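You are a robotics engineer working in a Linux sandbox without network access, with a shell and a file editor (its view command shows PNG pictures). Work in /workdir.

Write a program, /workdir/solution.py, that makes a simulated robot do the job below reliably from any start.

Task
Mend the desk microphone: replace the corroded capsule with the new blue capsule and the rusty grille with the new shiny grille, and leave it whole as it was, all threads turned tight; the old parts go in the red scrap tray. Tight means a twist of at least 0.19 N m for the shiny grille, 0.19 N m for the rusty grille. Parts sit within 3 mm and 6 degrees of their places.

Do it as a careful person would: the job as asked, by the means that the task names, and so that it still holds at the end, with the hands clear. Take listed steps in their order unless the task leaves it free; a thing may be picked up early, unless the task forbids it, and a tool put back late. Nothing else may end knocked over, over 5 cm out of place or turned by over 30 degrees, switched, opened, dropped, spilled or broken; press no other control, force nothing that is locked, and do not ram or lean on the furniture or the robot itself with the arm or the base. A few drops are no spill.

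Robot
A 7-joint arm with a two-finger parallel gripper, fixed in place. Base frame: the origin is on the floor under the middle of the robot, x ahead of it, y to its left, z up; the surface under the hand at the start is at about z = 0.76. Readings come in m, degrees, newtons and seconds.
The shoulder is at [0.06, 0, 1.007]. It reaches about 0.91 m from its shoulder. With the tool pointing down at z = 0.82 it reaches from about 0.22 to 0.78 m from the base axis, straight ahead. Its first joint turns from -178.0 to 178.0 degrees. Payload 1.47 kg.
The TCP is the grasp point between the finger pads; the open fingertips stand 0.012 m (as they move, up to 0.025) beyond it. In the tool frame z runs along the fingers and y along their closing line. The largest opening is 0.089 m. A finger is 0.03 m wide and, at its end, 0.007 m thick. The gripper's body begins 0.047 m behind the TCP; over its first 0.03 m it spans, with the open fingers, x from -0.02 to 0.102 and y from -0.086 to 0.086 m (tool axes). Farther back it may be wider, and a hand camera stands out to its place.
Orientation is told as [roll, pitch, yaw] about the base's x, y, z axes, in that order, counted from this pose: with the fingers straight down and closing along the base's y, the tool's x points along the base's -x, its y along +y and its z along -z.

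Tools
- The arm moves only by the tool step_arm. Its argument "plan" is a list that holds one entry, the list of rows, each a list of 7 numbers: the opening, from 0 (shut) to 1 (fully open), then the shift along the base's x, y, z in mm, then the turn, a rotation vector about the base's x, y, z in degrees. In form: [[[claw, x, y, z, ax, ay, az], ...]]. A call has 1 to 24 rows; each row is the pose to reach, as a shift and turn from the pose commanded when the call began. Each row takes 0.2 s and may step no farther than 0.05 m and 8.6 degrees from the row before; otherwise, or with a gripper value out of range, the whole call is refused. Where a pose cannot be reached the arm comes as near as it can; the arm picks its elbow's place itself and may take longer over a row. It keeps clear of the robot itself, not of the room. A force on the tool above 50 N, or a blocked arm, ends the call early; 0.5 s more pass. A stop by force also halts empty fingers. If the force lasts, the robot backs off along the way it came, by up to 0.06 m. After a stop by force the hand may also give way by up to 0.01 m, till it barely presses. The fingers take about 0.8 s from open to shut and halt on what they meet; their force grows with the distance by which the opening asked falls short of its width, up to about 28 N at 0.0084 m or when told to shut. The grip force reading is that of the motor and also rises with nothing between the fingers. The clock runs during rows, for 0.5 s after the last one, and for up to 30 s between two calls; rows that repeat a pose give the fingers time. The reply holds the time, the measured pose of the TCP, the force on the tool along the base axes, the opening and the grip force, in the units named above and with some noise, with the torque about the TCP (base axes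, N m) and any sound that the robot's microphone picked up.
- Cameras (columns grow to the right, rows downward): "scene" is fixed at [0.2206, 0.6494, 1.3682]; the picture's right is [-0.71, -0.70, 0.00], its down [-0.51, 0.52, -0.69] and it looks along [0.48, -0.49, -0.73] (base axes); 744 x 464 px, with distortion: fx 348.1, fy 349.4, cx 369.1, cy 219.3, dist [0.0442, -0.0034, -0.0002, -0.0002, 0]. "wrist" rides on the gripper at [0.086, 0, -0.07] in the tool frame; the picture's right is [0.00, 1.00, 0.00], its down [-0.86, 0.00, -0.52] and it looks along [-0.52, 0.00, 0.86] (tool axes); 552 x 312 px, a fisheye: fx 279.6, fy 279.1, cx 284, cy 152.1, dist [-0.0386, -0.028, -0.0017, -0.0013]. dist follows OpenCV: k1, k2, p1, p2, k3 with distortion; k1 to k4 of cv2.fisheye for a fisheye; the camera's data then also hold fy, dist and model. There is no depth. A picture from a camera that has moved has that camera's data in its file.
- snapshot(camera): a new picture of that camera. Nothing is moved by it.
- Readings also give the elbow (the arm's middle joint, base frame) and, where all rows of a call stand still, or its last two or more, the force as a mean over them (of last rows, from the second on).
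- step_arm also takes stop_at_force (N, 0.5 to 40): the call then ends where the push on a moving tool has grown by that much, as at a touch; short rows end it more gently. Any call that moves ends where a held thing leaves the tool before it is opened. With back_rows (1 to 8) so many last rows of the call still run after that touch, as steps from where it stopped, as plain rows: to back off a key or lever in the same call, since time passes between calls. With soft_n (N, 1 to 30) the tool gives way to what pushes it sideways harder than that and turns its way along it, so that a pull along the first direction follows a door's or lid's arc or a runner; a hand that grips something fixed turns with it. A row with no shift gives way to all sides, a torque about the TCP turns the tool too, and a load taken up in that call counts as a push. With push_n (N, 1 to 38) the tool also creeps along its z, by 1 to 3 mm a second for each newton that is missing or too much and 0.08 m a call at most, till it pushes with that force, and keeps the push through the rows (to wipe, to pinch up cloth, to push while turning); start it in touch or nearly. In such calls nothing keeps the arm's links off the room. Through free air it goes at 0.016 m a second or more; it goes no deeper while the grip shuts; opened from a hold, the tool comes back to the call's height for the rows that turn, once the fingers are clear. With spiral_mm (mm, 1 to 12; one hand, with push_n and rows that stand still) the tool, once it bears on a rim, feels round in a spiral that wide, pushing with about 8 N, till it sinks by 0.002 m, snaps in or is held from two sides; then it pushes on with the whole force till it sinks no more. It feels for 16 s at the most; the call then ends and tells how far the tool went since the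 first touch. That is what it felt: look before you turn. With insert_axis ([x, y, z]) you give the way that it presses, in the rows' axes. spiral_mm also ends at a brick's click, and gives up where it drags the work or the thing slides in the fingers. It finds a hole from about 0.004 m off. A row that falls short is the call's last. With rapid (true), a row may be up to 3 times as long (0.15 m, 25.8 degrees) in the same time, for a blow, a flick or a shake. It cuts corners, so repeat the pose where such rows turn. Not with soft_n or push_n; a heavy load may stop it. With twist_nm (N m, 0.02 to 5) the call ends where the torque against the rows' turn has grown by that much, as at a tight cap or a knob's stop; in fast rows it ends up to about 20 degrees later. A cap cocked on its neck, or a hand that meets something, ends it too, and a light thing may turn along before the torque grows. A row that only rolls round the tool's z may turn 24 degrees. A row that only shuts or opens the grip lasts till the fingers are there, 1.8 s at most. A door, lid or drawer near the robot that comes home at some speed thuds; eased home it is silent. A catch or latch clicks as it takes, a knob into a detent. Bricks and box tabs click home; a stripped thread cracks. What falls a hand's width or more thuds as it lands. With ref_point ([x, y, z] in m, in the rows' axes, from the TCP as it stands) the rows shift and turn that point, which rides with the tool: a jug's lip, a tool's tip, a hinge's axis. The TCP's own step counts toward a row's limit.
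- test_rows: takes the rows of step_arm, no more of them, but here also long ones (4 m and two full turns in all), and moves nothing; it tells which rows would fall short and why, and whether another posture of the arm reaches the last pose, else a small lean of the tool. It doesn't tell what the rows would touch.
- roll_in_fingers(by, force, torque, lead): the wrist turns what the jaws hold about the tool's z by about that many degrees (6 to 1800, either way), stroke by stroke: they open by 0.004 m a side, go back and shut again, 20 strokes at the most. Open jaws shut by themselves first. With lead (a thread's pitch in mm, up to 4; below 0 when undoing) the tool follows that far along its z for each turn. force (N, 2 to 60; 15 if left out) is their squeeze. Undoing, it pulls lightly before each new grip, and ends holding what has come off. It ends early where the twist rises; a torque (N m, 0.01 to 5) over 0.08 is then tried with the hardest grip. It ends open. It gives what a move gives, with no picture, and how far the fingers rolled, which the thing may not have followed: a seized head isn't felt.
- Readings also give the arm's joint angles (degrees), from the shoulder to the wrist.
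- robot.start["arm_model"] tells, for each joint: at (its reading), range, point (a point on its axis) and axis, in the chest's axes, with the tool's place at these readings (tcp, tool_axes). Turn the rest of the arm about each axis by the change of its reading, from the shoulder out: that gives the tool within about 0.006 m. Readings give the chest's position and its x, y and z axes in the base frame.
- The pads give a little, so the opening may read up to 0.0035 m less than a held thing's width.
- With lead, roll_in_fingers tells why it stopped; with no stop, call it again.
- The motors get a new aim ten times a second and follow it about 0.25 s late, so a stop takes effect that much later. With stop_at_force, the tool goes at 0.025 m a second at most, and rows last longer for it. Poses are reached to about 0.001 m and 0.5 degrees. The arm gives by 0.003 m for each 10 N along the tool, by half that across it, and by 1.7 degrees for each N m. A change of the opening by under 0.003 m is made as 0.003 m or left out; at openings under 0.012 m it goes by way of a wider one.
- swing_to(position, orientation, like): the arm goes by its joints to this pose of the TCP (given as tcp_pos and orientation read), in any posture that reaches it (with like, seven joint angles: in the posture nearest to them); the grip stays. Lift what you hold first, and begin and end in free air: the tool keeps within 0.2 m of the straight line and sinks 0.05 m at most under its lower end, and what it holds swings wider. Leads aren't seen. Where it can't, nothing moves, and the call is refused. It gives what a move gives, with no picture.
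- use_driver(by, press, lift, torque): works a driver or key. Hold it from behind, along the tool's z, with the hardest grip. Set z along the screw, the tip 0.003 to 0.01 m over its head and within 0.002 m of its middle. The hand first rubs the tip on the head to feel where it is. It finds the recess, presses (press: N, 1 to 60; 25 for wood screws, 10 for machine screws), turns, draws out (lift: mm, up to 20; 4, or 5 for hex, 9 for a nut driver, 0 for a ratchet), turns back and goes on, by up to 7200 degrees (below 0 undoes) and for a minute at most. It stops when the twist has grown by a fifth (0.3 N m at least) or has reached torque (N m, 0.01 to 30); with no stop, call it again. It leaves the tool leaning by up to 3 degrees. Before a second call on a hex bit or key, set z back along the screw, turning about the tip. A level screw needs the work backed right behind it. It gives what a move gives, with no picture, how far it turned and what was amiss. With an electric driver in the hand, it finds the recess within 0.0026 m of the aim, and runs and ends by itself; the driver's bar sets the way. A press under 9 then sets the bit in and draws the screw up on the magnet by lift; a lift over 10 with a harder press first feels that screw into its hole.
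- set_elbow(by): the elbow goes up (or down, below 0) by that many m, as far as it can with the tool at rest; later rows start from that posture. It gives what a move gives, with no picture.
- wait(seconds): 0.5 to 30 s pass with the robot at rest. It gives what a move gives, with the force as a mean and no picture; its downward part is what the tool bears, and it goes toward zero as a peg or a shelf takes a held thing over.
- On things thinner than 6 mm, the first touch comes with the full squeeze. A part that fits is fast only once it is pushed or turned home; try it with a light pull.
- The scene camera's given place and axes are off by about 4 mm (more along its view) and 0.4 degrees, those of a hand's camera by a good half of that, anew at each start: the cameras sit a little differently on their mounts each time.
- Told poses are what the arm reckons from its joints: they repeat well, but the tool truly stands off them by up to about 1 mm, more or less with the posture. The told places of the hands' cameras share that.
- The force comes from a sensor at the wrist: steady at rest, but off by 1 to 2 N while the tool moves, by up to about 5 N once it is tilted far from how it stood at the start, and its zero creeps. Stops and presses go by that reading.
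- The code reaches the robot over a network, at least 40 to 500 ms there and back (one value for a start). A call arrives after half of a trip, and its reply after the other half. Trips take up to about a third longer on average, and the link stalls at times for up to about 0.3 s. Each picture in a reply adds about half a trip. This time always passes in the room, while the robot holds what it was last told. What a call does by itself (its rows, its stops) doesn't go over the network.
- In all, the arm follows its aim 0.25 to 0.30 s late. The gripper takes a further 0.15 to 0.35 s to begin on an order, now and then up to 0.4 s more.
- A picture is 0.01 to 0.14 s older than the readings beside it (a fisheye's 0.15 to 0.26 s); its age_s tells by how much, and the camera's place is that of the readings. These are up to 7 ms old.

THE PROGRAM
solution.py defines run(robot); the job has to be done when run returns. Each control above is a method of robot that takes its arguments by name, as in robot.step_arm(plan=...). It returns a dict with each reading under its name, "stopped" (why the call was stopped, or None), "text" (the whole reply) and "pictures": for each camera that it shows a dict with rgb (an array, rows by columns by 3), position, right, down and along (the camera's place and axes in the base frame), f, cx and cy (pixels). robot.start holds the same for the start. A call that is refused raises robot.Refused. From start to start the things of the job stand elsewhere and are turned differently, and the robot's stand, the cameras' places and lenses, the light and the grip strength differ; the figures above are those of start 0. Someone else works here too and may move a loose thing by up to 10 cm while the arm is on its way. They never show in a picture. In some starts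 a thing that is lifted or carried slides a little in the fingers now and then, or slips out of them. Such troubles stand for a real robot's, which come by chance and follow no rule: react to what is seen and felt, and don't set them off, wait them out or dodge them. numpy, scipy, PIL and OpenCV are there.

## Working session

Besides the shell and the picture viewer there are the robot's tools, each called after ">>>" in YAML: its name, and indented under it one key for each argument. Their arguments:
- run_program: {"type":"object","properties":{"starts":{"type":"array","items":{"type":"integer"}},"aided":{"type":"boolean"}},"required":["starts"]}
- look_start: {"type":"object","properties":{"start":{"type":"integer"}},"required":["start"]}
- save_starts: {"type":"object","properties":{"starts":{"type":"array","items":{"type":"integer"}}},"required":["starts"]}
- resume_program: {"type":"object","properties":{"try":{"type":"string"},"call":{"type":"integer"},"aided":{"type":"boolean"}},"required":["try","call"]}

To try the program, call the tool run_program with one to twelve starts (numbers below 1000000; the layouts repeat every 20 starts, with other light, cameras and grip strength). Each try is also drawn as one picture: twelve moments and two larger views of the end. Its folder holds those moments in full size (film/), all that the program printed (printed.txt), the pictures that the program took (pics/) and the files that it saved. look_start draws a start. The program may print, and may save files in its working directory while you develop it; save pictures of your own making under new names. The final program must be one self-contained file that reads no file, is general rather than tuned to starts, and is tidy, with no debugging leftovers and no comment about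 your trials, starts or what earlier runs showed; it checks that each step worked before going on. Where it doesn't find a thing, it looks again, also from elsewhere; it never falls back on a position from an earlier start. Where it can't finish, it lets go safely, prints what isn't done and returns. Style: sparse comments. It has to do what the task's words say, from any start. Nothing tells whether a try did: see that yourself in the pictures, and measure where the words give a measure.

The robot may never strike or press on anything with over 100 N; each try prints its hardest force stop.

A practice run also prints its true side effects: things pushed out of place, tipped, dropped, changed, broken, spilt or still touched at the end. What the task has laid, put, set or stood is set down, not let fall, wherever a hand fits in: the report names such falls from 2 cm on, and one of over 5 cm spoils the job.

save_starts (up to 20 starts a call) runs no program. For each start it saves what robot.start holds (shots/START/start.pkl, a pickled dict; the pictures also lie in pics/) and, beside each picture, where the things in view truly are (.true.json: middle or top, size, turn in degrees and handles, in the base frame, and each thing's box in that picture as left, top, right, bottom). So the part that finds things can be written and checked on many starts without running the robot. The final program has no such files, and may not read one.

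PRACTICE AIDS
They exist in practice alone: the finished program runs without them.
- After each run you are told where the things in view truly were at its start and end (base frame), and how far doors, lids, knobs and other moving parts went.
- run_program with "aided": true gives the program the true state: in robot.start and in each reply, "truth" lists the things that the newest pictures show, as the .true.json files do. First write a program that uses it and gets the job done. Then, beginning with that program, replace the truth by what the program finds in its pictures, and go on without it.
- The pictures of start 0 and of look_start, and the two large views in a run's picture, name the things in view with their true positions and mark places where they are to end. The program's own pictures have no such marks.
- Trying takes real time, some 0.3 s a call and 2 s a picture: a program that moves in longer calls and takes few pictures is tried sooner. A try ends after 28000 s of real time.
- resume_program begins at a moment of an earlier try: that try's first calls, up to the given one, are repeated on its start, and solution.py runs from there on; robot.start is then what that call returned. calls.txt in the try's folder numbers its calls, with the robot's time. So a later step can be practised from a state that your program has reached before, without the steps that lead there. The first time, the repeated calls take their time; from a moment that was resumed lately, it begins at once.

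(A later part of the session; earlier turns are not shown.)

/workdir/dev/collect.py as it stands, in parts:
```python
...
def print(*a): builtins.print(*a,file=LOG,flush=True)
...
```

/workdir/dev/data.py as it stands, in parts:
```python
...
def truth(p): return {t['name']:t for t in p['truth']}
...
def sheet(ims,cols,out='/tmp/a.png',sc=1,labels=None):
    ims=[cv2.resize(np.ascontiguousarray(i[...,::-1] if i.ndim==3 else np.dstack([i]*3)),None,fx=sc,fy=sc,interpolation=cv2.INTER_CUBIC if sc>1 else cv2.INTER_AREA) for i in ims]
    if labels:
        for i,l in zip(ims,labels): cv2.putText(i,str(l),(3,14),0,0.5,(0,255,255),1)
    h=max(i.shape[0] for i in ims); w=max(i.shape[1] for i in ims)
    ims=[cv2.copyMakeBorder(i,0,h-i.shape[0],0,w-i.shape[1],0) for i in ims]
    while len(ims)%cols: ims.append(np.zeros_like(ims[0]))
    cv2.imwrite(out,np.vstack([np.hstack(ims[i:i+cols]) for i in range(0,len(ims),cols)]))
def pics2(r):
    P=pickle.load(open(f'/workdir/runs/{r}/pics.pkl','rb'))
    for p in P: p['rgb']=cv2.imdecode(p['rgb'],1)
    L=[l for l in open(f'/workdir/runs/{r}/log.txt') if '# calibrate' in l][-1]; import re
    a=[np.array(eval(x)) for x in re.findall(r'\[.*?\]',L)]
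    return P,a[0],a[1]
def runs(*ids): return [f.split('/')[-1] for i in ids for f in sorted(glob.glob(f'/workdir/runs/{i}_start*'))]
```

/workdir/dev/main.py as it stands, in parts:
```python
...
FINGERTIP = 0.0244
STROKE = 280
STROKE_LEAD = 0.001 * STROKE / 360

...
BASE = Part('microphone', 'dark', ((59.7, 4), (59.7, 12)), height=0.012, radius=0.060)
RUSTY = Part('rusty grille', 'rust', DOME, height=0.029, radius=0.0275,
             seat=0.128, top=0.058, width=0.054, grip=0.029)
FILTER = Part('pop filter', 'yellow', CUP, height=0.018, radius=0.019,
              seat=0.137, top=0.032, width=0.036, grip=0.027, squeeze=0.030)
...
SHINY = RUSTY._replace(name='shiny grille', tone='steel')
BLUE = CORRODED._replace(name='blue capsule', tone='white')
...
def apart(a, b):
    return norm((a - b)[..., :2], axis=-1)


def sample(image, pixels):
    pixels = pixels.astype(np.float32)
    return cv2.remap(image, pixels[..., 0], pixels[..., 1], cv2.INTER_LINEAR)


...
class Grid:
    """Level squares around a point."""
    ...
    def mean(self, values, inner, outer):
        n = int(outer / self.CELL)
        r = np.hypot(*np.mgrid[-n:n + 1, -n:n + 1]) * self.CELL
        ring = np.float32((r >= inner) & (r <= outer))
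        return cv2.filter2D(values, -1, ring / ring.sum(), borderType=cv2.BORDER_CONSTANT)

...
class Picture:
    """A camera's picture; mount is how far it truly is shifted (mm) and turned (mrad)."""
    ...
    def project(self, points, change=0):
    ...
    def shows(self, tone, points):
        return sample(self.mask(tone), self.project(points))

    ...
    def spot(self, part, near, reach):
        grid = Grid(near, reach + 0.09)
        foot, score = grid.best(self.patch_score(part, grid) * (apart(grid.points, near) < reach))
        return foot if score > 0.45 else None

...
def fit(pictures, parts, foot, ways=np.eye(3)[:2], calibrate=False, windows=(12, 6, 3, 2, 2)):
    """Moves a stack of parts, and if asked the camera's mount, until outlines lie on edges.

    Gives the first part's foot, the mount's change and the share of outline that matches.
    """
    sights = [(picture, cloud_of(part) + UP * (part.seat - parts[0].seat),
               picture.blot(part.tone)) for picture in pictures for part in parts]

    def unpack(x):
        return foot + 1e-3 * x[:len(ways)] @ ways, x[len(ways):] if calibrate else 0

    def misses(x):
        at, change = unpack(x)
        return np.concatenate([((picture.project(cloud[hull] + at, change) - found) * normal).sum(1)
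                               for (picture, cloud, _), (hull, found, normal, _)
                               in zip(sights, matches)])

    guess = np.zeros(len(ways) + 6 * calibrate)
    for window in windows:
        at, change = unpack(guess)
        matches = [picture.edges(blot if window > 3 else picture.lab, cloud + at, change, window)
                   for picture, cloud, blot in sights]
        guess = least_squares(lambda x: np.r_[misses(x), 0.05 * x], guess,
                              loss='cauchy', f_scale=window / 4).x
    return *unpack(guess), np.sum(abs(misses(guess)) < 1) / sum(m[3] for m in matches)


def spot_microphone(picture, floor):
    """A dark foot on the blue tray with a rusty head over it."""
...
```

```bash
cd /workdir && cat -n dev/main.py | sed -n 420,820p
```

```text
   420	        arm.feel(top - UP * 0.012, 4)
   421	        proud = arm.position[2] - top[2]
   422	        arm.go(top + UP * 0.025)
   423	        note('crown', proud)
   424	        return proud
   425	
   426	    def over_microphone(self):
   427	        """Goes over the microphone and finds its axis anew."""
   428	        for _ in range(4):
   429	            self.travel(self.mic, self.arm.home(self.mic))
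   430	            picture = self.look()
   431	            foot = picture.spot(BASE, self.mic, 0.015)
   432	            if foot is not None:
   433	                foot, _, share = fit([picture], [BASE], foot)
   434	                note('mic', foot, share)
   435	            if foot is None or share < 0.45:
   436	                foot = self.search('the microphone', lambda p: p.spot(BASE, self.mic, 0.15))
   437	            elif apart(foot, self.mic) < 0.004:
   438	                self.mic = foot
   439	                return picture
   440	            self.mic = foot
   441	        raise Trouble('the microphone is not seen clearly')
   442	
   443	    def bears(self, part, expected):
   444	        """Whether the part is uppermost on the microphone; a touch settles a surprise."""
   445	        picture = self.over_microphone()
   446	        top = Grid(self.mic + UP * (part.seat + part.top), part.radius / 2)
   447	        note('bears', part.name, expected, picture.shows(part.tone, top.points).mean())
   448	        if (picture.shows(part.tone, top.points).mean() > 0.4) == expected:
   449	            return expected
   450	        return self.feel_top(part) > -0.005
   451	
   452	    def spot_loose(self, picture):
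   453	        """Notes where loose parts stand on the job tray."""
   454	        grid = Grid(self.mic, 0.36)
   455	        free = job_tray(picture, grid) * (apart(grid.points, self.mic) > BASE.radius)
   456	        scrap = spot_scrap_tray(picture, self.mic)
   457	        if scrap:
   458	            free *= apart(grid.points, scrap[0]) > 0.06
   459	        self.loose = {}
   460	        for part in (SHINY, FILTER, BLUE, RUSTY, CORRODED):
   461	            foot, score = grid.best(picture.patch_score(part, grid) * free)
   462	            note('loose', part.name, foot, score)
   463	            if score > 0.65:
   464	                self.loose[part] = foot
   465	                free *= apart(grid.points, foot) > part.radius + 0.008
   466	        return self.loose
   467	
   468	    def spot_free(self, picture):
   469	        """A bare place on the job tray with room for the hand."""
   470	        self.spot_loose(picture)
   471	        grid = Grid(self.mic, 0.3)
   472	        bare = np.uint8(picture.shows('blue', grid.points) > 0.5) * job_tray(picture, grid)
   473	        room = cv2.distanceTransform(bare, cv2.DIST_L2, 5) * grid.CELL
   474	        stretch = apart(grid.points, self.arm.shoulder)
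   475	        fits = (room > 0.03) & (stretch < self.arm.reach(self.mic[2] + TRANSIT))
   476	        score = np.minimum(room, 0.045) + 0.5 * np.minimum(apart(grid.points, self.mic), 0.13)
   477	        place, score = grid.best((score - 0.02 * stretch) * fits)
   478	        return place if score > 0 else None
   479	
   480	    def free_yaw(self, part, foot, yaws=None):
   481	        """The yaw nearest to home at which hand and fingers clear what stands around."""
   482	        home = self.arm.home(foot)
   483	        yaws = home + (np.arange(-135, 136, 15) if yaws is None else wrap(yaws - home))
   484	        hand = (-0.04, 0.105, 0.075)
   485	        fingers = (-0.016, 0.016, part.width / 2 + 0.025)
   486	        things = [(self.mic, 0.025, hand), (self.mic, 0.05, fingers)]
   487	        things += [(place, other.radius, fingers) for other, place in self.loose.items() if other != part]
   488	
   489	        def room(yaw):
   490	            gaps = []
   491	            for place, radius, (back, front, side) in things:
   492	                x, y = (foot - place) @ heading(yaw), abs((foot - place) @ heading(yaw + 90))
   493	                gaps.append(max(back - x, x - front, y - side) - radius)
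   494	            return min(*gaps, 0.012) - 2e-5 * abs(yaw - home)
   495	
   496	        return max(yaws[abs(yaws - home) <= 140], key=room)
   497	
   498	    # Taking parts and putting them down
   499	
   500	    def close_on(self, part):
   501	        self.arm.grip(part.squeeze)
   502	        if not self.arm.holds(part):
   503	            raise Trouble('the fingers did not get hold of it')
   504	
   505	    def let_go(self, part):
   506	        self.arm.grip(part.width + 0.012)
   507	        self.carried = None
   508	
   509	    def regrip(self, part, point, yaw=None):
   510	        self.let_go(part)
   511	        self.arm.move(point)
   512	        self.arm.go(point, yaw)
   513	        self.close_on(part)
   514	
   515	    def grasp(self, part, foot):
   516	        arm = self.arm
   517	        arm.go(foot + UP * (part.top + 0.035))
   518	        arm.grip(part.width + 0.015)
   519	        if not arm.move(foot + UP * part.grip, stop_at_force=5):
   520	            raise Trouble('the fingers met something on the way down')
   521	        self.close_on(part)
   522	
   523	    def lift(self, part, height):
   524	        self.carried = part
   525	        self.arm.go(self.arm.position + UP * height, step=0.006)
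   526	        if not self.arm.holds(part):
   527	            raise Trouble('it slipped out of the fingers')
   528	
   529	    def fetch(self, part):
   530	        """Picks a loose part up, after a last look from close by."""
   531	        for _ in range(4):
   532	            foot = self.search(f'the {part.name}', lambda p: self.spot_loose(p).get(part))
   533	            self.travel(foot, self.free_yaw(part, foot))
   534	            self.arm.go(self.above(foot, part.grip + 0.06))
   535	            picture = self.look()
   536	            foot = picture.spot(part, foot, 0.012)
   537	            if foot is None:
   538	                continue
   539	            foot, _, share = fit([picture], [part], foot)
   540	            note('fetch', part.name, foot, share)
   541	            if share > 0.5:
   542	                self.grasp(part, foot)
   543	                return self.lift(part, 0.03)
   544	        raise Trouble('it is not seen clearly')
   545	
   546	    def unscrew(self, part):
   547	        arm, home = self.arm, self.arm.home(self.mic)
   548	        self.travel(self.mic, home - STROKE / 2)
   549	        self.grasp(part, self.mic + UP * part.seat)
   550	        point = arm.aim
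   551	        arm.move(yaw=arm.yaw + 3)
   552	        for _ in range(8):
   553	            point = point + UP * STROKE_LEAD
   554	            if not arm.move(point, home + STROKE / 2):
   555	                raise Trouble('it does not turn')
   556	            if not arm.feel(point + UP * 0.008, 5):
   557	                return self.lift(part, 0.045)
   558	            self.regrip(part, point, home - STROKE / 2)
   559	        raise Trouble('it does not come off its thread')
   560	
   561	    def pull(self, limit):
   562	        """Draws upward in small steps; False where the pull passes the limit first."""
   563	        arm = self.arm
   564	        start, zero = arm.aim, arm.force[2]
   565	        for _ in range(40):
   566	            arm.move(arm.aim + UP * 0.0015)
   567	            if zero - arm.force[2] > limit:
   568	                break
   569	            if arm.position[2] > start[2] + 0.005:
   570	                if zero - arm.force[2] < 8:
   571	                    return True
   572	                break
   573	        arm.move(start, step=0.003)
   574	        return False
   575	
   576	    def pull_off(self, part):
   577	        self.grasp(part, self.mic + UP * part.seat)
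   578	        if not self.pull(36):
   579	            raise Trouble('it sticks')
   580	        self.lift(part, 0.035)
   581	
   582	    def take(self, part, fitted):
   583	        if not self.bears(part, fitted):
   584	            self.fetch(part)
   585	        elif part in (RUSTY, SHINY):
   586	            self.unscrew(part)
   587	        else:
   588	            self.pull_off(part)
   589	
   590	    def set_down(self, part, foot):
   591	        arm = self.arm
   592	        arm.go(foot + UP * (part.grip + 0.045))
   593	        peek(self, 'down')
   594	        if not arm.feel(foot + UP * (part.grip - 0.012), 3):
   595	            raise Trouble('nothing was felt under it')
   596	        note('landed', arm.position - foot - UP * part.grip)
   597	        self.let_go(part)
   598	        arm.go(self.above(foot, part.grip + 0.08), step=0.015)
   599	        if self.look().spot(part, foot, 0.03) is None:
   600	            raise Trouble('it is not seen where it was put')
   601	
   602	    def scrap(self, part):
   603	        """Sets the held part down in its own half of the red tray."""
   604	        arm = self.arm
   605	        self.travel(arm.aim, arm.home(arm.aim))
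   606	        for _ in range(4):
   607	            middle, angle = (spot_scrap_tray(self.look(), self.mic)
   608	                             or self.search('the scrap tray', lambda p: spot_scrap_tray(p, self.mic)))
   609	            yaw = self.free_yaw(part, middle, angle + np.arange(0, 360, 90))
   610	            side = heading(yaw + 90)
   611	            foot = (middle + heading(yaw) * (-0.025 if part is RUSTY else 0.031)
   612	                    + side * np.clip((self.mic - middle) @ side, -0.007, 0.007))
   613	            there = apart(foot, arm.aim) < 0.01 and abs(arm.tilt) < 1
   614	            self.travel(foot, yaw)
   615	            if there:
   616	                return self.set_down(part, foot)
   617	        raise Trouble('the scrap tray is not seen clearly')
   618	
   619	    def park(self, part):
   620	        self.travel(self.mic, self.arm.home(self.mic))
   621	        foot = self.spot_free(self.look())
   622	        for _ in range(4):
   623	            if foot is not None:
   624	                note('park', foot)
   625	                self.travel(foot, self.free_yaw(part, foot))
   626	                if self.look().shows('blue', Grid(foot, 0.02).points).mean() > 0.97:
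   627	                    return self.set_down(part, foot)
   628	            foot = self.search('a free place', self.spot_free)
   629	        raise Trouble('no place stays free for it')
   630	
   631	    # Fitting parts
   632	
   633	    def bear_down(self, force):
   634	        """Goes on down in small steps until the force lasts."""
   635	        arm = self.arm
   636	        zero = self.zero
   637	        for _ in range(20):
   638	            arm.move(arm.aim - UP * 0.001)
   639	            if arm.force[2] - zero[2] > force:
   640	                return
   641	
   642	    def seen_foot(self, part):
   643	        """Where the held part's foot is, as it may have slid down in the fingers."""
   644	        picture, foot = self.look(), self.arm.position - UP * part.grip
   645	        ways = np.array([UP, heading(self.arm.yaw + 90)])
   646	        seen, _, share = max((fit([picture], [part], foot - UP * drop, ways, windows=(3, 2))
   647	                              for drop in np.arange(0, 0.017, 0.0015)), key=lambda result: result[2])
   648	        note('slid', seen - foot, share)
   649	        return seen if share > 0.6 else foot
   650	
   651	    def lower_on(self, part, rim, rest):
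   652	        """Lowers the held part on the microphone, and tries beside that where it lands on a rim.
   653	
   654	        rim and rest: how far over its seat the part stands when it has missed, and when it has not.
   655	        """
   656	        arm, seat = self.arm, self.mic + UP * (part.seat + part.grip)
   657	        for shift, side in [(0, 0)] + [(r, a) for r in (0.002, 0.004) for a in (0, 180, 90, 270)]:
   658	            target = seat + shift * heading(arm.yaw + side) + offset(part, arm)
   659	            arm.go(target + UP * (max(rim, 0.042 * (part is SHINY)) + 0.02))
   660	            self.zero = arm.force
   661	            arm.feel(target - UP * 0.01, 4)
   662	            self.bear_down(2.5)
   663	            proud = arm.position[2] - seat[2]
   664	            note('landed', arm.position - seat)
   665	            slid = proud > rest + 0.002
   666	            if slid and part is BLUE:
   667	                proud = self.seen_foot(part)[2] + part.grip - seat[2]
   668	            if proud < rim - 0.004:
   669	                if slid:
   670	                    self.regrip(part, seat + UP * rest)
   671	                    self.bear_down(2.5)
   672	                self.carried = None
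   673	                return
   674	            arm.move(target + UP * (rim + 0.02))
   675	        raise Trouble('it does not go down on its seat')
   676	
   677	    def press_in(self, part):
   678	        """Pushes until the capsule snaps in, making up for the arm's sideways give."""
   679	        arm = self.arm
   680	        self.lower_on(part, rim=0.008, rest=0.001)
   681	        inward = heading(arm.home(self.mic))
   682	        start = arm.position
   683	        for _ in range(30):
   684	            load = arm.force - self.zero
   685	            if arm.heard('snap', 'click') or load[2] > 40:
   686	                break
   687	            arm.move(arm.aim + 0.002 * (0.3 * inward - UP) + 0.00015 * load * FLAT)
   688	        snapped = arm.heard('snap', 'click')
   689	        arm.move(start - UP * 0.0015, step=0.004)
   690	        if not snapped and self.pull(3):
   691	            self.lift(part, 0.035)
   692	            raise Trouble('it did not snap in')
   693	
   694	    def slip_on(self, part):
   695	        self.lower_on(part, rim=0.022, rest=0.0)
   696	        start = self.arm.position
   697	        self.bear_down(6)
   698	        self.arm.move(start)
   699	
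   700	    def screw_on(self, part):
   701	        arm, home = self.arm, self.arm.home(self.mic)
   702	        arm.go(arm.aim, home + STROKE / 2)
   703	        zero = arm.twist
   704	        self.lower_on(part, rim=0.03, rest=0.0035)
   705	        point = self.mic * FLAT + UP * arm.position[2]
   706	        arm.move(point - UP * 0.001)
   707	        for stroke in range(8):
   708	            point = point - UP * STROKE_LEAD
   709	            if not arm.move(point - UP * 0.0005, home - STROKE / 2, twist_nm=0.1):
   710	                if stroke == 0:
   711	                    raise Trouble('it sits askew on its thread')
   712	                if arm.yaw < home - STROKE / 2 + 60:
   713	                    self.regrip(part, point, home)
   714	                if self.tighten(zero):
   715	                    return
   716	            self.regrip(part, point, home + STROKE / 2)
   717	        raise Trouble('its thread does not take')
   718	
   719	    def tighten(self, zero):
   720	        """Turns on in ever smaller steps; False where the twist does not build up."""
   721	        arm = self.arm
   722	        last = arm.yaw - 55
   723	        while arm.yaw > last:
   724	            twist = arm.twist - zero
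   725	            if twist > TIGHT:
   726	                return True
   727	            if not arm.move(yaw=arm.yaw - np.interp(twist, [0.18, 0.28], [3, 0.5])):
   728	                raise Trouble('the hand met something')
   729	        return arm.twist - zero > 0.25
   730	
   731	    # The job
   732	
   733	    def remove(self, part, put_away):
   734	        self.take(part, fitted=True)
   735	        put_away(part)
   736	
   737	    def install(self, part, fasten):
   738	        self.take(part, fitted=False)
   739	        self.over_microphone()
   740	        fasten(part)
   741	        self.let_go(part)
   742	        if abs(self.feel_top(part)) > 0.002:
   743	            raise Trouble('it does not sit at its proper height')
   744	
   745	    def free_hand(self):
   746	        """Sets a carried part down, lets go of anything else, and comes up."""
   747	        arm = self.arm
   748	        if self.carried and arm.holds(self.carried):
   749	            self.park(self.carried)
   750	        self.carried = None
   751	        if arm.reply['width'] > arm.opening:
   752	            arm.grip(arm.reply['width'] + 0.012)
   753	        self.rise()
   754	
   755	    def attempt(self, name, step, *arguments):
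   756	        """Tries a step three times at most; True once it has worked."""
   757	        for _ in range(3):
   758	            try:
   759	                note('STEP', name)
   760	                step(*arguments)
   761	                return True
   762	            except (Trouble, self.robot.Refused) as trouble:
   763	                print(f'Trying to {name}: {trouble}.')
   764	                note('TROUBLE', name, trouble)
   765	                peek(self, 'trouble')
   766	            try:
   767	                self.free_hand()
   768	            except (Trouble, self.robot.Refused) as trouble:
   769	                print(f'Trying to free the hand: {trouble}.')
   770	        return False
   771	
   772	
   773	def run(robot):
   774	    repair = Repair(robot)
   775	    steps = [
   776	        ('find the microphone', repair.find_microphone),
   777	        ('scrap the rusty grille', repair.remove, RUSTY, repair.scrap),
   778	        ('lift the pop filter off', repair.remove, FILTER, repair.park),
   779	        ('scrap the corroded capsule', repair.remove, CORRODED, repair.scrap),
   780	        ('press the blue capsule in', repair.install, BLUE, repair.press_in),
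   781	        ('put the pop filter back', repair.install, FILTER, repair.slip_on),
   782	        ('screw the shiny grille tight', repair.install, SHINY, repair.screw_on),
   783	    ]
   784	    while steps and repair.attempt(*steps[0]):
   785	        steps.pop(0)
   786	    repair.attempt('move the hand clear', repair.overview, repair.arm.aim)
   787	    print('Not done: ' + '; '.join(step[0] for step in steps) if steps else 'The microphone is mended.')
   788	    finish(repair)
```

```bash
cd /workdir && cat dev/wrap.py dev/build.sh dev/sumlog.py dev/data.py
```

```text
# ---- development wrapper ----
import pickle as _pk
_LOG = open('log.txt', 'w'); _PICS = []; _T = {}
def note(*a):
    print('   #', *[np.round(x, 4).tolist() if isinstance(x, (np.ndarray, float, np.floating)) else x for x in a], file=_LOG, flush=True)
def peek(r, tag):
    if _T: note('peek', tag); r.look()
def offset(part, arm): return 0
def finish(r):
    a = r.arm; h = a.home(a.aim); a.go(a.shoulder * FLAT - 0.3 * heading(h) + UP * 1.1, h, tilt=-15)
class _Spy:
    def __init__(s, r): s.r = r; s.start = r.start; s.Refused = r.Refused; s.last = r.start; s.n = 0
    def __getattr__(s, name):
        def call(**k):
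            import sys
            f = sys._getframe(1); st = []
            while f and f.f_code.co_name != 'run': st.append(f.f_code.co_name); f = f.f_back
            st = '<'.join(x for x in st if x not in ('move', '<lambda>', 'look'))[:40]
            r = getattr(s.r, name)(**k); s.n += 1
            if name == 'snapshot':
                p = dict(r['pictures'][k['camera']]); p['rgb'] = cv2.imencode('.png', np.asarray(p['rgb']))[1]
                p.update(name=f'{s.n} {st}', truth=r.get('truth', []), tcp=np.array(s.last['tcp_pos']), ori=s.last['orientation'], width=s.last['width']); _PICS.append(p)
                print(s.n, 'PIC', len(_PICS) - 1, st, file=_LOG)
                for t in p['truth']:
                    o = _T.get(t['name']); _T[t['name']] = t
                    if 'tilt' in t and o and any(k in t['name'] for k in ('grille', 'capsule', 'filter', 'micro', 'scrap')) and (norm(np.subtract(t['centre'], o['centre'])) > 0.0015 or abs(t['tilt'] - o['tilt']) > 1):
                        rel = Rotation.from_euler('xyz', p['ori'], degrees=True).inv().apply(np.array(t['centre']) - p['tcp']) * 1000
                        note('TRUE', t['name'], t['centre'], 'yaw', t['yaw'], 'tilt', t['tilt'], 'rel', rel.round(0), 'w', p['width'], 'tooltilt', p['ori'][1])
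            elif 'tcp_pos' in r:
                s.last = r
                print(s.n, f"[{st}] t={r['clock']} p={r['tcp_pos']} o={r['orientation']} F={r.get('mean force', r['wrist_force'])} M={r['wrist_torque']} w={r['width']} g={r['finger_force']} j7={r['joint angles'][6]}",
                      'HEARD ' + str(r['heard']) if r.get('heard') else '', str(r['stopped'] or '').split('; the comm')[0].replace('the force on the tool changed by as much as was asked', 'force'), file=_LOG, flush=True)
            return r
        return call
_run = run
def run(robot):
    for t in robot.start.get('truth', []): _T[t['name']] = t
    try: _run(_Spy(robot))
    finally: _pk.dump(_PICS, open('pics.pkl', 'wb'))
cd /workdir; cat dev/main.py dev/wrap.py $1 > solution.py; python -m pyflakes solution.py 2>/dev/null; python -m py_compile solution.py
import sys,re,glob,numpy as np
for f in sorted([f for r in sys.argv[1:] for f in glob.glob(f'/workdir/runs/{r}_start*/log.txt')],key=lambda f:int(re.findall(r'start(\d+)',f)[0])):
    L=open(f).read().split('\n'); out=[]; last={}; held={}; tw=[]
    for i,l in enumerate(L):
        m=re.match(r'\s+# TRUE (.*?) (\[.*?\]) yaw (\S+) tilt (\S+) rel (\[.*\]) w (\S+) tooltilt (\S+)',l)
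        if m:
            n=m[1]; rel=np.array(eval(m[5])); w=float(m[6]); t=abs(float(m[4])-abs(float(m[7])))
            W,Z={'grille':(.054,0),'filter':(.036,-11),'capsule':(.024,-19.7)}.get(n.split()[1],(9,0))
            inhand=abs(w-W)<.004 and np.linalg.norm(rel)<45
            if inhand:
                if t>2.5 or abs(rel-[0,0,Z]).max()>2.4: out.append(f'HAND {n.split()[0]} {(rel-[0,0,Z]).tolist()} t{t:.0f}')
            elif not held.get(n) or float(m[4])>1: out.append(f'MOVED {n.split()[0]} {m[2]} t{m[4]}')
            held[n]=inhand
        if '# landed' in l: out.append('L%.1f'%(1e3*eval(l[l.index('['):])[2]))
        if '# crown' in l: out.append('crown%.1f'%(1e3*float(l.split()[-1])))
        if '# TROUBLE' in l or '# slid' in l: out.append(l.strip()[2:90])
        if 'HEARD' in l: out.append(l.split('HEARD')[1].strip()[:30]+'%.0f'%float(re.findall(r'F=\[.*, (\S+)\] M',l)[0]))
        if 'stopped' in l and not l.endswith('force') and 'torque grew' not in l: out.append('STOP '+l.split(']')[0]+l.split('stopped')[1][:70])
        if '[screw_on' in l or '[tighten' in l: tw.append(float(re.findall(r'M=\[.*, (\S+)\] w',l)[0]))
    g=re.findall(r'close_on.*g=(\S+)','\n'.join(L))
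    print(f.split('/')[3],'g',g[:1],' '.join(out),'| tw',tw[-3:])
import pickle,glob,json,numpy as np,cv2
RUNS=['012_start%d'%i for i in(2,3,4,5,6,7,8,9,12,14,16,17)]+['011_start1']
def pics(r): return pickle.load(open(f'/workdir/runs/{r}/pics.pkl','rb'))
def truth(p): return {t['name']:t for t in p['truth']}
def shot(n):
    s=pickle.load(open(f'/workdir/shots/{n}/start.pkl','rb')); T={}
    for f in glob.glob(f'/workdir/shots/{n}/pics/*.true.json'):
        d=json.load(open(f))
        for t in (d if isinstance(d,list) else d.get('things',d)): T[t['name']]=t
    return s,T
def sheet(ims,cols,out='/tmp/a.png',sc=1,labels=None):
    ims=[cv2.resize(np.ascontiguousarray(i[...,::-1] if i.ndim==3 else np.dstack([i]*3)),None,fx=sc,fy=sc,interpolation=cv2.INTER_CUBIC if sc>1 else cv2.INTER_AREA) for i in ims]
    if labels:
        for i,l in zip(ims,labels): cv2.putText(i,str(l),(3,14),0,0.5,(0,255,255),1)
    h=max(i.shape[0] for i in ims); w=max(i.shape[1] for i in ims)
    ims=[cv2.copyMakeBorder(i,0,h-i.shape[0],0,w-i.shape[1],0) for i in ims]
    while len(ims)%cols: ims.append(np.zeros_like(ims[0]))
    cv2.imwrite(out,np.vstack([np.hstack(ims[i:i+cols]) for i in range(0,len(ims),cols)]))
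def pics2(r):
    P=pickle.load(open(f'/workdir/runs/{r}/pics.pkl','rb'))
    for p in P: p['rgb']=cv2.imdecode(p['rgb'],1)
    L=[l for l in open(f'/workdir/runs/{r}/log.txt') if '# calibrate' in l][-1]; import re
    a=[np.array(eval(x)) for x in re.findall(r'\[.*?\]',L)]
    return P,a[0],a[1]
def runs(*ids): return [f.split('/')[-1] for i in ids for f in sorted(glob.glob(f'/workdir/runs/{i}_start*'))]
```

```bash
cd /workdir && grep -n "park\|TROUBLE\|PIC" runs/016_start30/log.txt | cut -c1-150 | sed -n 15,60p; cat runs/016_start30/printed.txt | head -20
```

```text
93:77 PIC 14 over_microphone<bears<take<remove<attemp
105:87 [send<go<rise<travel<park<remove<attempt] t=180.3 p=[0.4125, 0.4126, 1.0007] o=[0.0, 0.0, -130.5] F=[0.11, -0.03, 0.26] M=[-0.01, 0.0, -0.02] w
106:88 [send<go<travel<park<remove<attempt] t=181.5 p=[0.4126, 0.4127, 1.0007] o=[0.0, 0.0, -130.5] F=[0.07, 0.03, 0.06] M=[-0.02, 0.03, -0.01] w=0.03
107:89 PIC 15 park<remove<attempt
114:   # park [0.279, 0.397, 0.7653]
115:90 [send<go<travel<park<remove<attempt] t=184.2 p=[0.2788, 0.3966, 1.0003] o=[0.1, 0.0, -88.9] F=[-0.05, 0.19, 0.2] M=[-0.05, 0.04, -0.01] w=0.036
116:91 PIC 16 park<remove<attempt
118:92 [send<go<overview<search<park<remove<atte] t=186.5 p=[0.4132, 0.4131, 1.0907] o=[0.0, 20.1, -130.5] F=[0.35, 0.25, 0.71] M=[-0.05, 0.04, -0.02]
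119:93 PIC 17 overview<search<park<remove<attempt
126:   # park [0.289, 0.381, 0.7653]
127:94 [send<go<travel<park<remove<attempt] t=189.2 p=[0.2888, 0.3804, 1.0005] o=[0.0, -0.1, -91.0] F=[0.01, -0.04, -0.32] M=[-0.04, 0.03, -0.01] w=0.
128:95 PIC 18 park<remove<attempt
130:96 [send<go<overview<search<park<remove<atte] t=191.5 p=[0.4125, 0.4131, 1.0904] o=[0.2, 19.9, -130.4] F=[0.46, 0.25, 0.67] M=[-0.03, 0.05, -0.01]
131:97 PIC 19 overview<search<park<remove<attempt
138:   # park [0.289, 0.381, 0.7653]
139:98 [send<go<travel<park<remove<attempt] t=194.2 p=[0.2888, 0.3812, 1.0006] o=[-0.2, -0.1, -91.0] F=[-0.16, -0.1, 0.18] M=[-0.02, 0.03, -0.01] w=0.
140:99 PIC 20 park<remove<attempt
142:100 [send<go<overview<search<park<remove<atte] t=196.5 p=[0.4131, 0.4129, 1.0905] o=[-0.1, 19.9, -130.3] F=[0.12, 0.33, 0.44] M=[-0.03, 0.04, -0.0
143:101 PIC 21 overview<search<park<remove<attempt
150:   # park [0.289, 0.381, 0.7653]
151:102 [send<go<travel<park<remove<attempt] t=199.3 p=[0.2891, 0.3807, 1.0] o=[0.0, -0.2, -90.9] F=[0.15, 0.09, 0.08] M=[-0.02, 0.06, -0.01] w=0.036 
152:103 PIC 22 park<remove<attempt
154:104 [send<go<overview<search<park<remove<atte] t=201.6 p=[0.413, 0.4127, 1.0903] o=[0.0, 20.1, -130.4] F=[0.6, 0.1, 0.47] M=[-0.04, 0.05, -0.01] w
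155:105 PIC 23 overview<search<park<remove<attempt
162:   # TROUBLE lift the pop filter off no place stays free for it
164:106 PIC 24 peek<attempt
165:107 [send<go<travel<park<free_hand<attempt] t=204.0 p=[0.4125, 0.412, 1.0008] o=[-0.1, 0.0, -130.4] F=[0.09, 0.33, -0.12] M=[-0.05, 0.0, -0.01] w=
166:108 [send<go<travel<park<free_hand<attempt] t=205.2 p=[0.4133, 0.4133, 0.9999] o=[-0.1, 0.0, -130.4] F=[0.12, 0.03, 0.2] M=[0.0, 0.03, -0.01] w=0.
167:109 PIC 25 park<free_hand<attempt
174:   # park [0.283, 0.395, 0.7653]
175:110 [send<go<travel<park<free_hand<attempt] t=207.9 p=[0.2838, 0.3952, 1.0001] o=[0.0, 0.1, -89.7] F=[-0.08, -0.23, 0.1] M=[-0.01, 0.06, -0.01] w=
176:111 [send<go<travel<park<free_hand<attempt] t=209.1 p=[0.2822, 0.3957, 1.0002] o=[0.0, 0.1, -89.2] F=[0.1, 0.05, 0.18] M=[-0.02, 0.02, -0.01] w=0.
177:112 [send<go<travel<park<free_hand<attempt] t=210.2 p=[0.2835, 0.3953, 1.0001] o=[0.2, -0.4, -89.2] F=[-0.01, 0.18, 0.09] M=[-0.05, 0.01, -0.01] w
178:113 PIC 26 park<free_hand<attempt
180:114 [send<go<overview<search<park<free_hand<a] t=212.6 p=[0.4123, 0.4133, 1.0899] o=[-0.3, 20.2, -130.9] F=[0.5, 0.25, 0.29] M=[-0.08, 0.06, -0.02
181:115 [send<go<overview<search<park<free_hand<a] t=213.8 p=[0.4137, 0.4128, 1.0903] o=[0.2, 20.0, -130.2] F=[0.12, 0.27, 0.14] M=[-0.06, 0.02, -0.02
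182:116 PIC 27 overview<search<park<free_hand<attempt
189:   # park [0.295, 0.383, 0.7653]
190:117 [send<go<travel<park<free_hand<attempt] t=216.4 p=[0.2952, 0.3834, 1.0005] o=[-0.1, -0.1, -91.5] F=[0.07, 0.08, 0.15] M=[0.01, 0.05, -0.01] w=
191:118 PIC 28 park<free_hand<attempt
193:119 [send<go<overview<search<park<free_hand<a] t=218.8 p=[0.4134, 0.4129, 1.0906] o=[-0.1, 20.0, -130.4] F=[0.34, 0.38, 0.37] M=[-0.05, 0.01, -0.0
194:120 PIC 29 overview<search<park<free_hand<attempt
201:   # park [0.293, 0.383, 0.7653]
202:121 [send<go<travel<park<free_hand<attempt] t=221.4 p=[0.2935, 0.3825, 0.9999] o=[0.2, 0.0, -91.3] F=[0.06, -0.24, 0.08] M=[-0.02, 0.06, -0.01] w=
203:122 [send<go<travel<park<free_hand<attempt] t=222.6 p=[0.2934, 0.3828, 1.0] o=[-0.3, -0.2, -91.3] F=[0.16, -0.11, 0.24] M=[0.01, 0.05, -0.01] w=0.
204:123 PIC 30 park<free_hand<attempt
Trying to lift the pop filter off: no place stays free for it.
Trying to free the hand: no place stays free for it.
Trying to lift the pop filter off: the pop filter is nowhere to be seen.
Trying to free the hand: no place stays free for it.
Trying to lift the pop filter off: the pop filter is nowhere to be seen.
Trying to free the hand: no place stays free for it.
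Not done: lift the pop filter off; scrap the corroded capsule; press the blue capsule in; put the pop filter back; screw the shiny grille tight
```

```bash
cd /workdir/dev && cat > /tmp/q.py <<'E'
import sys; sys.path.insert(0,'/workdir/dev')
from data import *; import main as M
P,mic,mount=pics2('016_start30')
ims=[]
for i,f in ((15,[.279,.397,.7653]),(16,[.279,.397,.7653]),(17,[.289,.381,.7653]),(18,[.289,.381,.7653])):
    p=M.Picture(P[i],mount); im=P[i]['rgb'].copy()
    g=M.Grid(np.array(f),.02).points
    px=p.project(g); s=p.shows('blue',g); print(s.mean())
    for (u,v),k in zip(px.reshape(-1,2)[::3],s.ravel()[::3]): cv2.circle(im,(int(u),int(v)),0,(0,255,0) if k>.5 else (255,0,0))
    ims.append(im)
sheet(ims,2,sc=1.4)
E
python /tmp/q.py
```

```text
1.0
0.9009448
1.0
0.8055542
```

View /tmp/a.png

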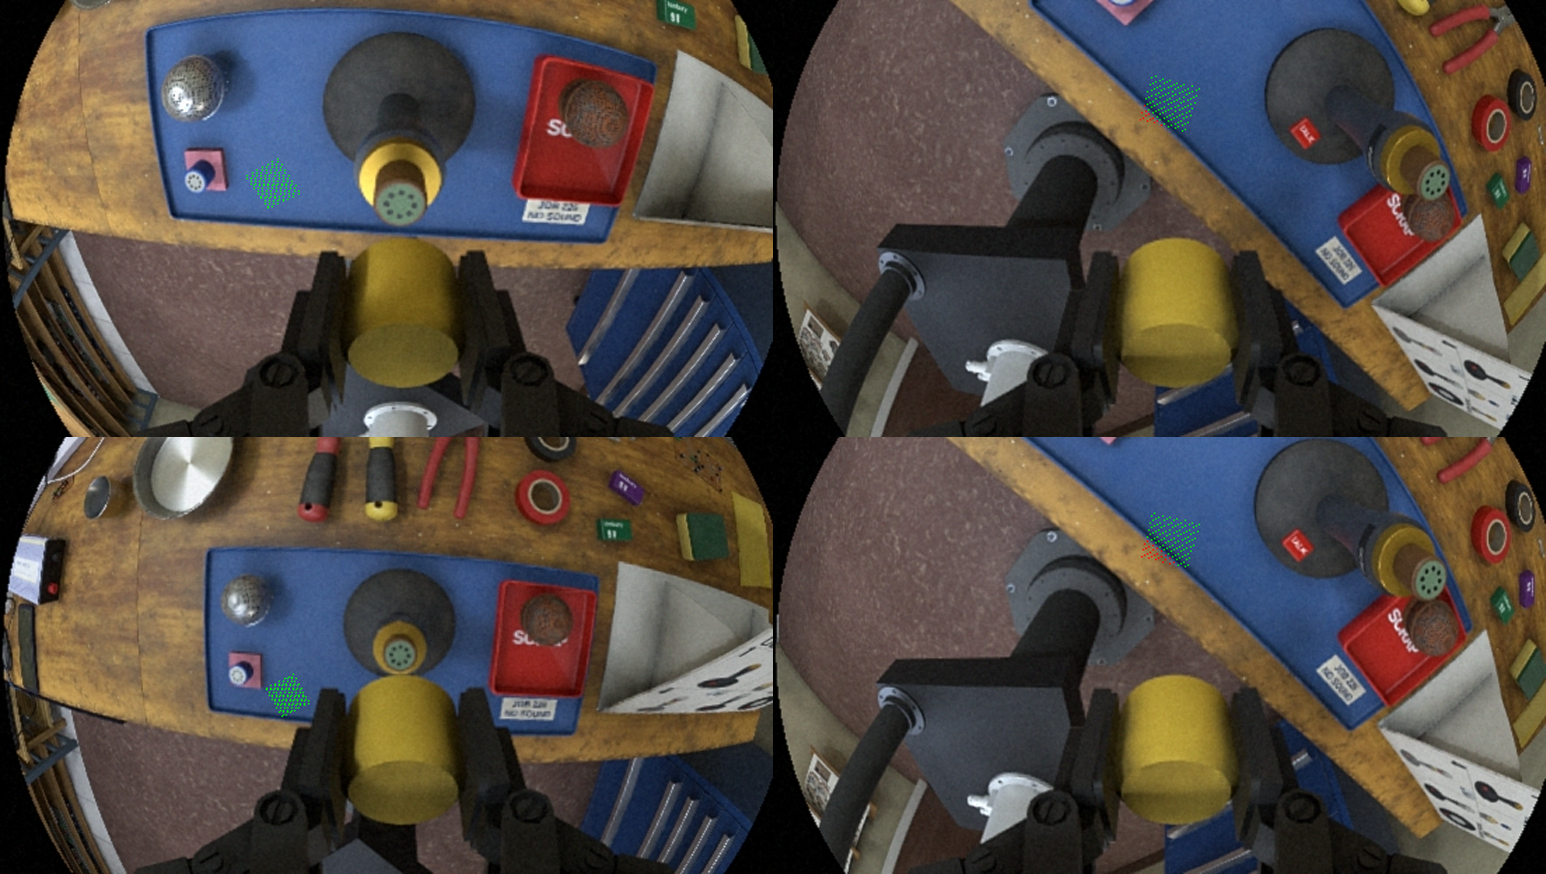

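```bash
cd /workdir/dev && cat > /tmp/q.py <<'E'
import sys; sys.path.insert(0,'/workdir/dev')
from data import *; import main as M
P,mic,mount=pics2('016_start30')
print(mic,mount)
ims=[]
for i,f in ((15,[.279,.397,.7653]),(16,[.279,.397,.7653]),(17,[.289,.381,.7653]),(18,[.289,.381,.7653])):
    p=M.Picture(P[i],mount)
    print(P[i]['position'],P[i]['along'],P[i].get('age_s'),[ (t['name'],t.get('centre'),t.get('size'),t.get('yaw')) for t in P[i]['truth'] if 'job' in t['name']])
    g=M.Grid(mic,.3)
    im=M.sample(P[i]['rgb'],p.project(g.points))
    c=((np.array(f)-g.points[0,0])/.002)[:2].astype(int)
    cv2.rectangle(im,tuple(map(int,c-10)),tuple(map(int,c+10)),(0,255,0))
    ims.append(im)
sheet(ims,4,sc=1.4)
E
python /tmp/q.py
```

```text
[0.4114 0.4119 0.7653] [ -23.583     1.9       1.5265    7.8798 -136.3508  222.6514]
[0.4677 0.4771 1.071 ] [-0.3354 -0.3944 -0.8555] 0.21 [('microphone job tray', [0.396, 0.396, 0.767], [0.46, 0.2, 0.014], -45.0)]
[0.277  0.4813 1.0707] [ 0.013  -0.5173 -0.8557] 0.198 [('microphone job tray', [0.396, 0.396, 0.767], [0.46, 0.2, 0.014], -45.0)]
[0.4489 0.4554 1.1859] [-0.1237 -0.1468 -0.9814] 0.197 [('microphone job tray', [0.396, 0.396, 0.767], [0.46, 0.2, 0.014], -45.0)]
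[0.2906 0.4654 1.0706] [-0.009  -0.5189 -0.8548] 0.198 [('microphone job tray', [0.396, 0.396, 0.767], [0.46, 0.2, 0.014], -45.0)]
```

View /tmp/a.png

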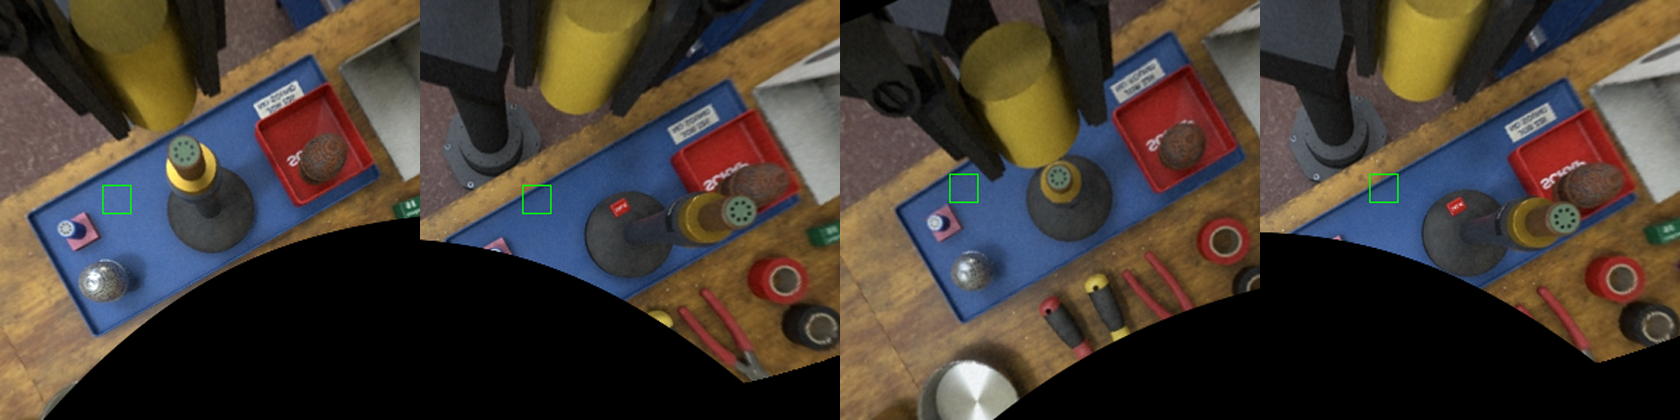

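```bash
cd /workdir && grep -h "# calibrate" runs/01[456]_start*/log.txt | sed 's/.*\] \[/[/' ; cat dev/t4.py | head -40
```

```text
[0.8175, -0.9451, -1.9666, 1.4983, 1.663, -1.1604] 0.7515
[0.7796, -0.9908, -1.8926, 1.4851, 1.4296, -0.9853] 0.754
[0.8749, 2.3734, 0.2728, -1.7085, -3.9446, 0.2549] 0.7848
[0.9288, 2.4441, 0.1696, -1.809, -3.6332, -0.1997] 0.7888
[1.1966, -0.1703, 0.7134, 3.2811, -1.1757, -0.6115] 0.7679
[1.2592, 0.0179, 0.3836, 3.3222, -0.7992, -1.1301] 0.7704
[1.608, -2.4088, -4.6121, -1.5861, -2.0631, 0.7881] 0.771
[1.674, -2.4312, -4.6094, -1.3729, -1.7778, 0.5403] 0.7649
[0.6157, 0.4255, -5.4328, 0.1256, -0.2062, -1.429] 0.7637
[0.6474, -0.1606, -4.648, 0.3883, 0.0214, -1.8996] 0.755
[-0.1805, -1.3421, -3.3552, 2.6823, -0.2317, -0.1289] 0.7691
[-0.2985, -1.1519, -3.6956, 2.8232, -0.9332, 1.0549] 0.7679
[-0.7101, 0.109, -1.699, -2.8047, -3.853, -3.9942] 0.7649
[-0.6771, 0.2264, -1.7522, -3.0933, -3.7485, -3.844] 0.771
[-0.0941, -1.224, 1.5321, 1.1091, 0.3418, 2.1229] 0.7763
[-0.2146, -1.2011, 1.4253, 1.3384, -0.3779, 3.3824] 0.7772
[1.0087, 0.3803, 3.3033, 0.1391, -2.0124, -1.0981] 0.7756
[0.9944, 0.0622, 3.8323, 0.2167, -2.04, -1.158] 0.7661
[1.0568, 0.022, -5.277, -2.4523, 5.0339, -1.5208] 0.7509
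[1.0334, -0.4375, -4.6564, -2.1978, 4.9086, -1.1716] 0.7559
[-0.2907, -1.2875, -0.2779, 3.4756, 3.7159, 3.4258] 0.7802
[-0.144, -1.0886, -0.6216, 3.596, 4.5772, 2.2438] 0.784
[-0.5039, -1.7609, -3.5575, -2.531, 5.1788, -7.7408] 0.7469
[4.0465, -2.0626, -1.819, -3.4242, 31.7686, -51.9818] 0.7478
[1.3368, 0.8866, -0.8099, 5.0971, 1.1327, 2.1221] 0.7667
[1.3944, 0.7285, -0.5555, 5.1862, 1.468, 1.4848] 0.7655
[2.3282, -0.566, 0.5346, 1.7137, 3.4019, 1.9537] 0.7543
[2.2927, -0.5068, 0.3719, 1.8809, 3.1577, 2.326] 0.7559
[0.9848, 2.514, -2.0174, -2.3402, 0.279, 0.7462] 0.7491
[0.95, 2.588, -2.1055, -2.4688, 0.0394, 1.5388] 0.7429
[0.7593, -1.4045, -3.0203, 2.2473, 0.8393, 0.7394] 0.7698
[0.6655, -1.265, -3.2947, 2.3029, 0.3183, 1.1112] 0.7701
[-0.7443, -1.1679, -0.6062, 3.85, 0.8453, 8.3586] 0.7857
[3.8219, -2.1707, -1.5612, -3.1991, 30.124, -47.9568] 0.7515
[2.2641, 0.2338, 0.4699, 1.9172, -3.7662, -0.0349] 0.7584
[0.8082, -2.1107, 1.9705, 7.0838, -0.4516, 4.3089] 0.7481
[-23.583, 1.9, 1.5265, 7.8798, -136.3508, 222.6514] 0.7726
[1.2931, -0.9109, 0.2467, -3.0254, -4.0862, 0.1454] 0.7822
[-0.799, 0.5561, 1.0808, -0.8084, 0.9585, -0.7932] 0.7614
[-2.6994, -2.8764, 0.7793, 2.042, 5.5537, 0.2867] 0.7617
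[0.0901, -0.2497, -0.5386, 1.6892, -0.9212, 1.6332] 0.7401
[0.5533, -0.8378, 3.4025, -0.1233, -0.607, -0.5445] 0.7589
[1.044, -2.1315, 4.4612, 0.6752, 2.3332, 7.0344] 0.7642
[-0.2564, -1.4788, 0.2212, -3.2556, -0.1323, -5.2017] 0.7574
from data import *; from main import *; import main
np.set_printoptions(precision=1,suppress=True,linewidth=200,sign=' ',floatmode='fixed')
for part in (BLUE,FILTER,SHINY):
  print(part.name)
  for r in runs('014','015')[(0 if part is BLUE else 8):]:
    P,m,mt=pics2(r); out=[]
    for p in P:
        T=truth(p).get(part.name)
        if not T or abs(p['width']-part.width)>.003 or abs(p['ori'][1])>3 or 'install' not in p['name']: continue
        pic=Picture(p,mt); foot=p['tcp']-UP*part.grip; X=-heading(p['ori'][2]); Y=heading(p['ori'][2]+90)
        for ways in(np.array([X,Y,UP]),np.array([Y,UP])):
            f,_,q=max([fit([pic],[part],foot-UP*d,ways) for d in(0,.005,.01,.015)],key=lambda x:x[2])
            out.append(f"{ways@(f-foot)*1e3} {q:.2f}")
        out.append('T%.0f |'%(1e3*(T['foot_top_z'][0]-foot[2])))
    print(r[9:],*out)
```

```bash
cd /workdir/dev && python - <<'E'
import re
s=open('main.py').read()
s=s.replace("""        guess = least_squares(lambda x: np.r_[misses(x), 0.05 * x], guess,
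                              loss='cauchy', f_scale=window / 4).x
""","""        scale = window / 4
        guess = least_squares(lambda x: np.r_[scale * np.arctan(misses(x) / scale), prior * x], guess).x
""")
s=s.replace("""    guess = np.zeros(len(ways) + 6 * calibrate)
""","""    prior = np.r_[np.full(len(ways), 0.05), np.full(6 * calibrate, PRIOR)]
    guess = 0 * prior
""")
s=s.replace("STROKE = 280\n","PRIOR = 0.3\nTIGHT = 0.4\nSTROKE = 280\n")
open('main.py','w').write(s)
E
cat > t5.py <<'E'
from data import *; from main import *; import main,sys
from multiprocessing import Pool
np.set_printoptions(precision=1,suppress=True,linewidth=200,sign=' ',floatmode='fixed')
def one(a):
    r,prior,ov=a; main.PRIOR=prior
    P,m,mt=pics2(r)
    ci=[i for i,p in enumerate(P) if 'calibrate' in p['name']][:4]
    T=truth(P[ci[0]]); mic=[t for n,t in T.items() if n=='rusty grille'][0]['centre']
    pics=[Picture(P[i],np.zeros(6)) for i in ([ci[0]-1] if ov else [])+ci]
    if prior:
        f0,_=spot_microphone(Picture(P[ci[0]-1],np.zeros(6)),.765)
        f,_,q0=fit(pics,[BASE,RUSTY],f0,calibrate=True); f[2]=m[2]
        f,mt,q=fit(pics,[BASE,RUSTY],f,calibrate=True)
    else: f,q=m,0
    e=[apart(f,np.array(mic))*1e3]; eo=[]; ef=[]
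    for p in P:
        if p['name'].split()[1].startswith('over_microphone'):
            pic=Picture(p,mt); g=pic.spot(BASE,f,.015)
            if g is not None: eo.append(apart(fit([pic],[BASE],g)[0],np.array(mic))*1e3)
            if len(eo)>1: break
    for p in P:
        if p['name'].split()[1].startswith('fetch'):
            pic=Picture(p,mt)
            for part in (BLUE,FILTER,SHINY):
                t=truth(p).get(part.name)
                if t and apart(np.array(t['centre']),p['tcp'])<.012:
                    c=np.r_[t['centre'][:2],m[2]]; g=pic.spot(part,c,.012)
                    if g is not None: ef.append(apart(fit([pic],[part],g)[0],c)*1e3)
    return np.r_[mt,q*100,e,np.mean(eo),max(ef or [0])]
if __name__=='__main__':
  R=runs('015','016')
  for prior,ov in ((0,0),(.3,0),(.15,1),(.3,1),(.6,1)):
    with Pool(8) as pool: A=np.array(pool.map(one,[(r,prior,ov) for r in R]))
    print(prior,ov,'rms',np.sqrt((A**2).mean(0)).round(2).tolist(),'\n    max',abs(A).max(0),'minq',A[:,6].min())
E
nproc; time OMP_NUM_THREADS=1 python t5.py
```

```text
2
0 0 rms [5.07, 1.42, 2.41, 3.29, 29.34, 47.78, 0.0, 0.68, 0.93, 1.04] 
    max [  23.6    2.9    4.7    7.9  136.4  222.7    0.0    1.6    1.8    2.1] minq 0.0
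0.3 0 rms [1.25, 1.39, 2.45, 2.69, 2.37, 1.43, 76.17, 0.73, 0.95, 1.02] 
    max [  3.0   2.8   4.6   6.9   4.6   2.9  78.7   1.6   1.9   2.1] minq 73.20987654320987
0.15 1 rms [1.19, 1.45, 2.49, 3.43, 3.06, 2.95, 76.93, 0.73, 0.92, 1.03] 
    max [  2.6   3.1   4.9   9.6   5.9   6.5  79.6   1.7   1.9   2.1] minq 73.85229540918164
0.3 1 rms [1.21, 1.41, 2.48, 3.01, 2.78, 1.99, 76.96, 0.73, 0.93, 1.04] 
    max [  2.7   3.0   4.8   8.0   5.3   4.3  79.6   1.7   1.9   2.1] minq 74.32567432567433
0.6 1 rms [1.22, 1.34, 2.43, 1.91, 2.23, 1.19, 76.54, 0.76, 0.98, 1.04] 
    max [  3.0   2.8   4.8   4.5   4.1   2.6  79.6   1.7   2.1   2.1] minq 71.11334002006018
real	2m6.868s
user	3m52.454s
sys	0m10.712s
```

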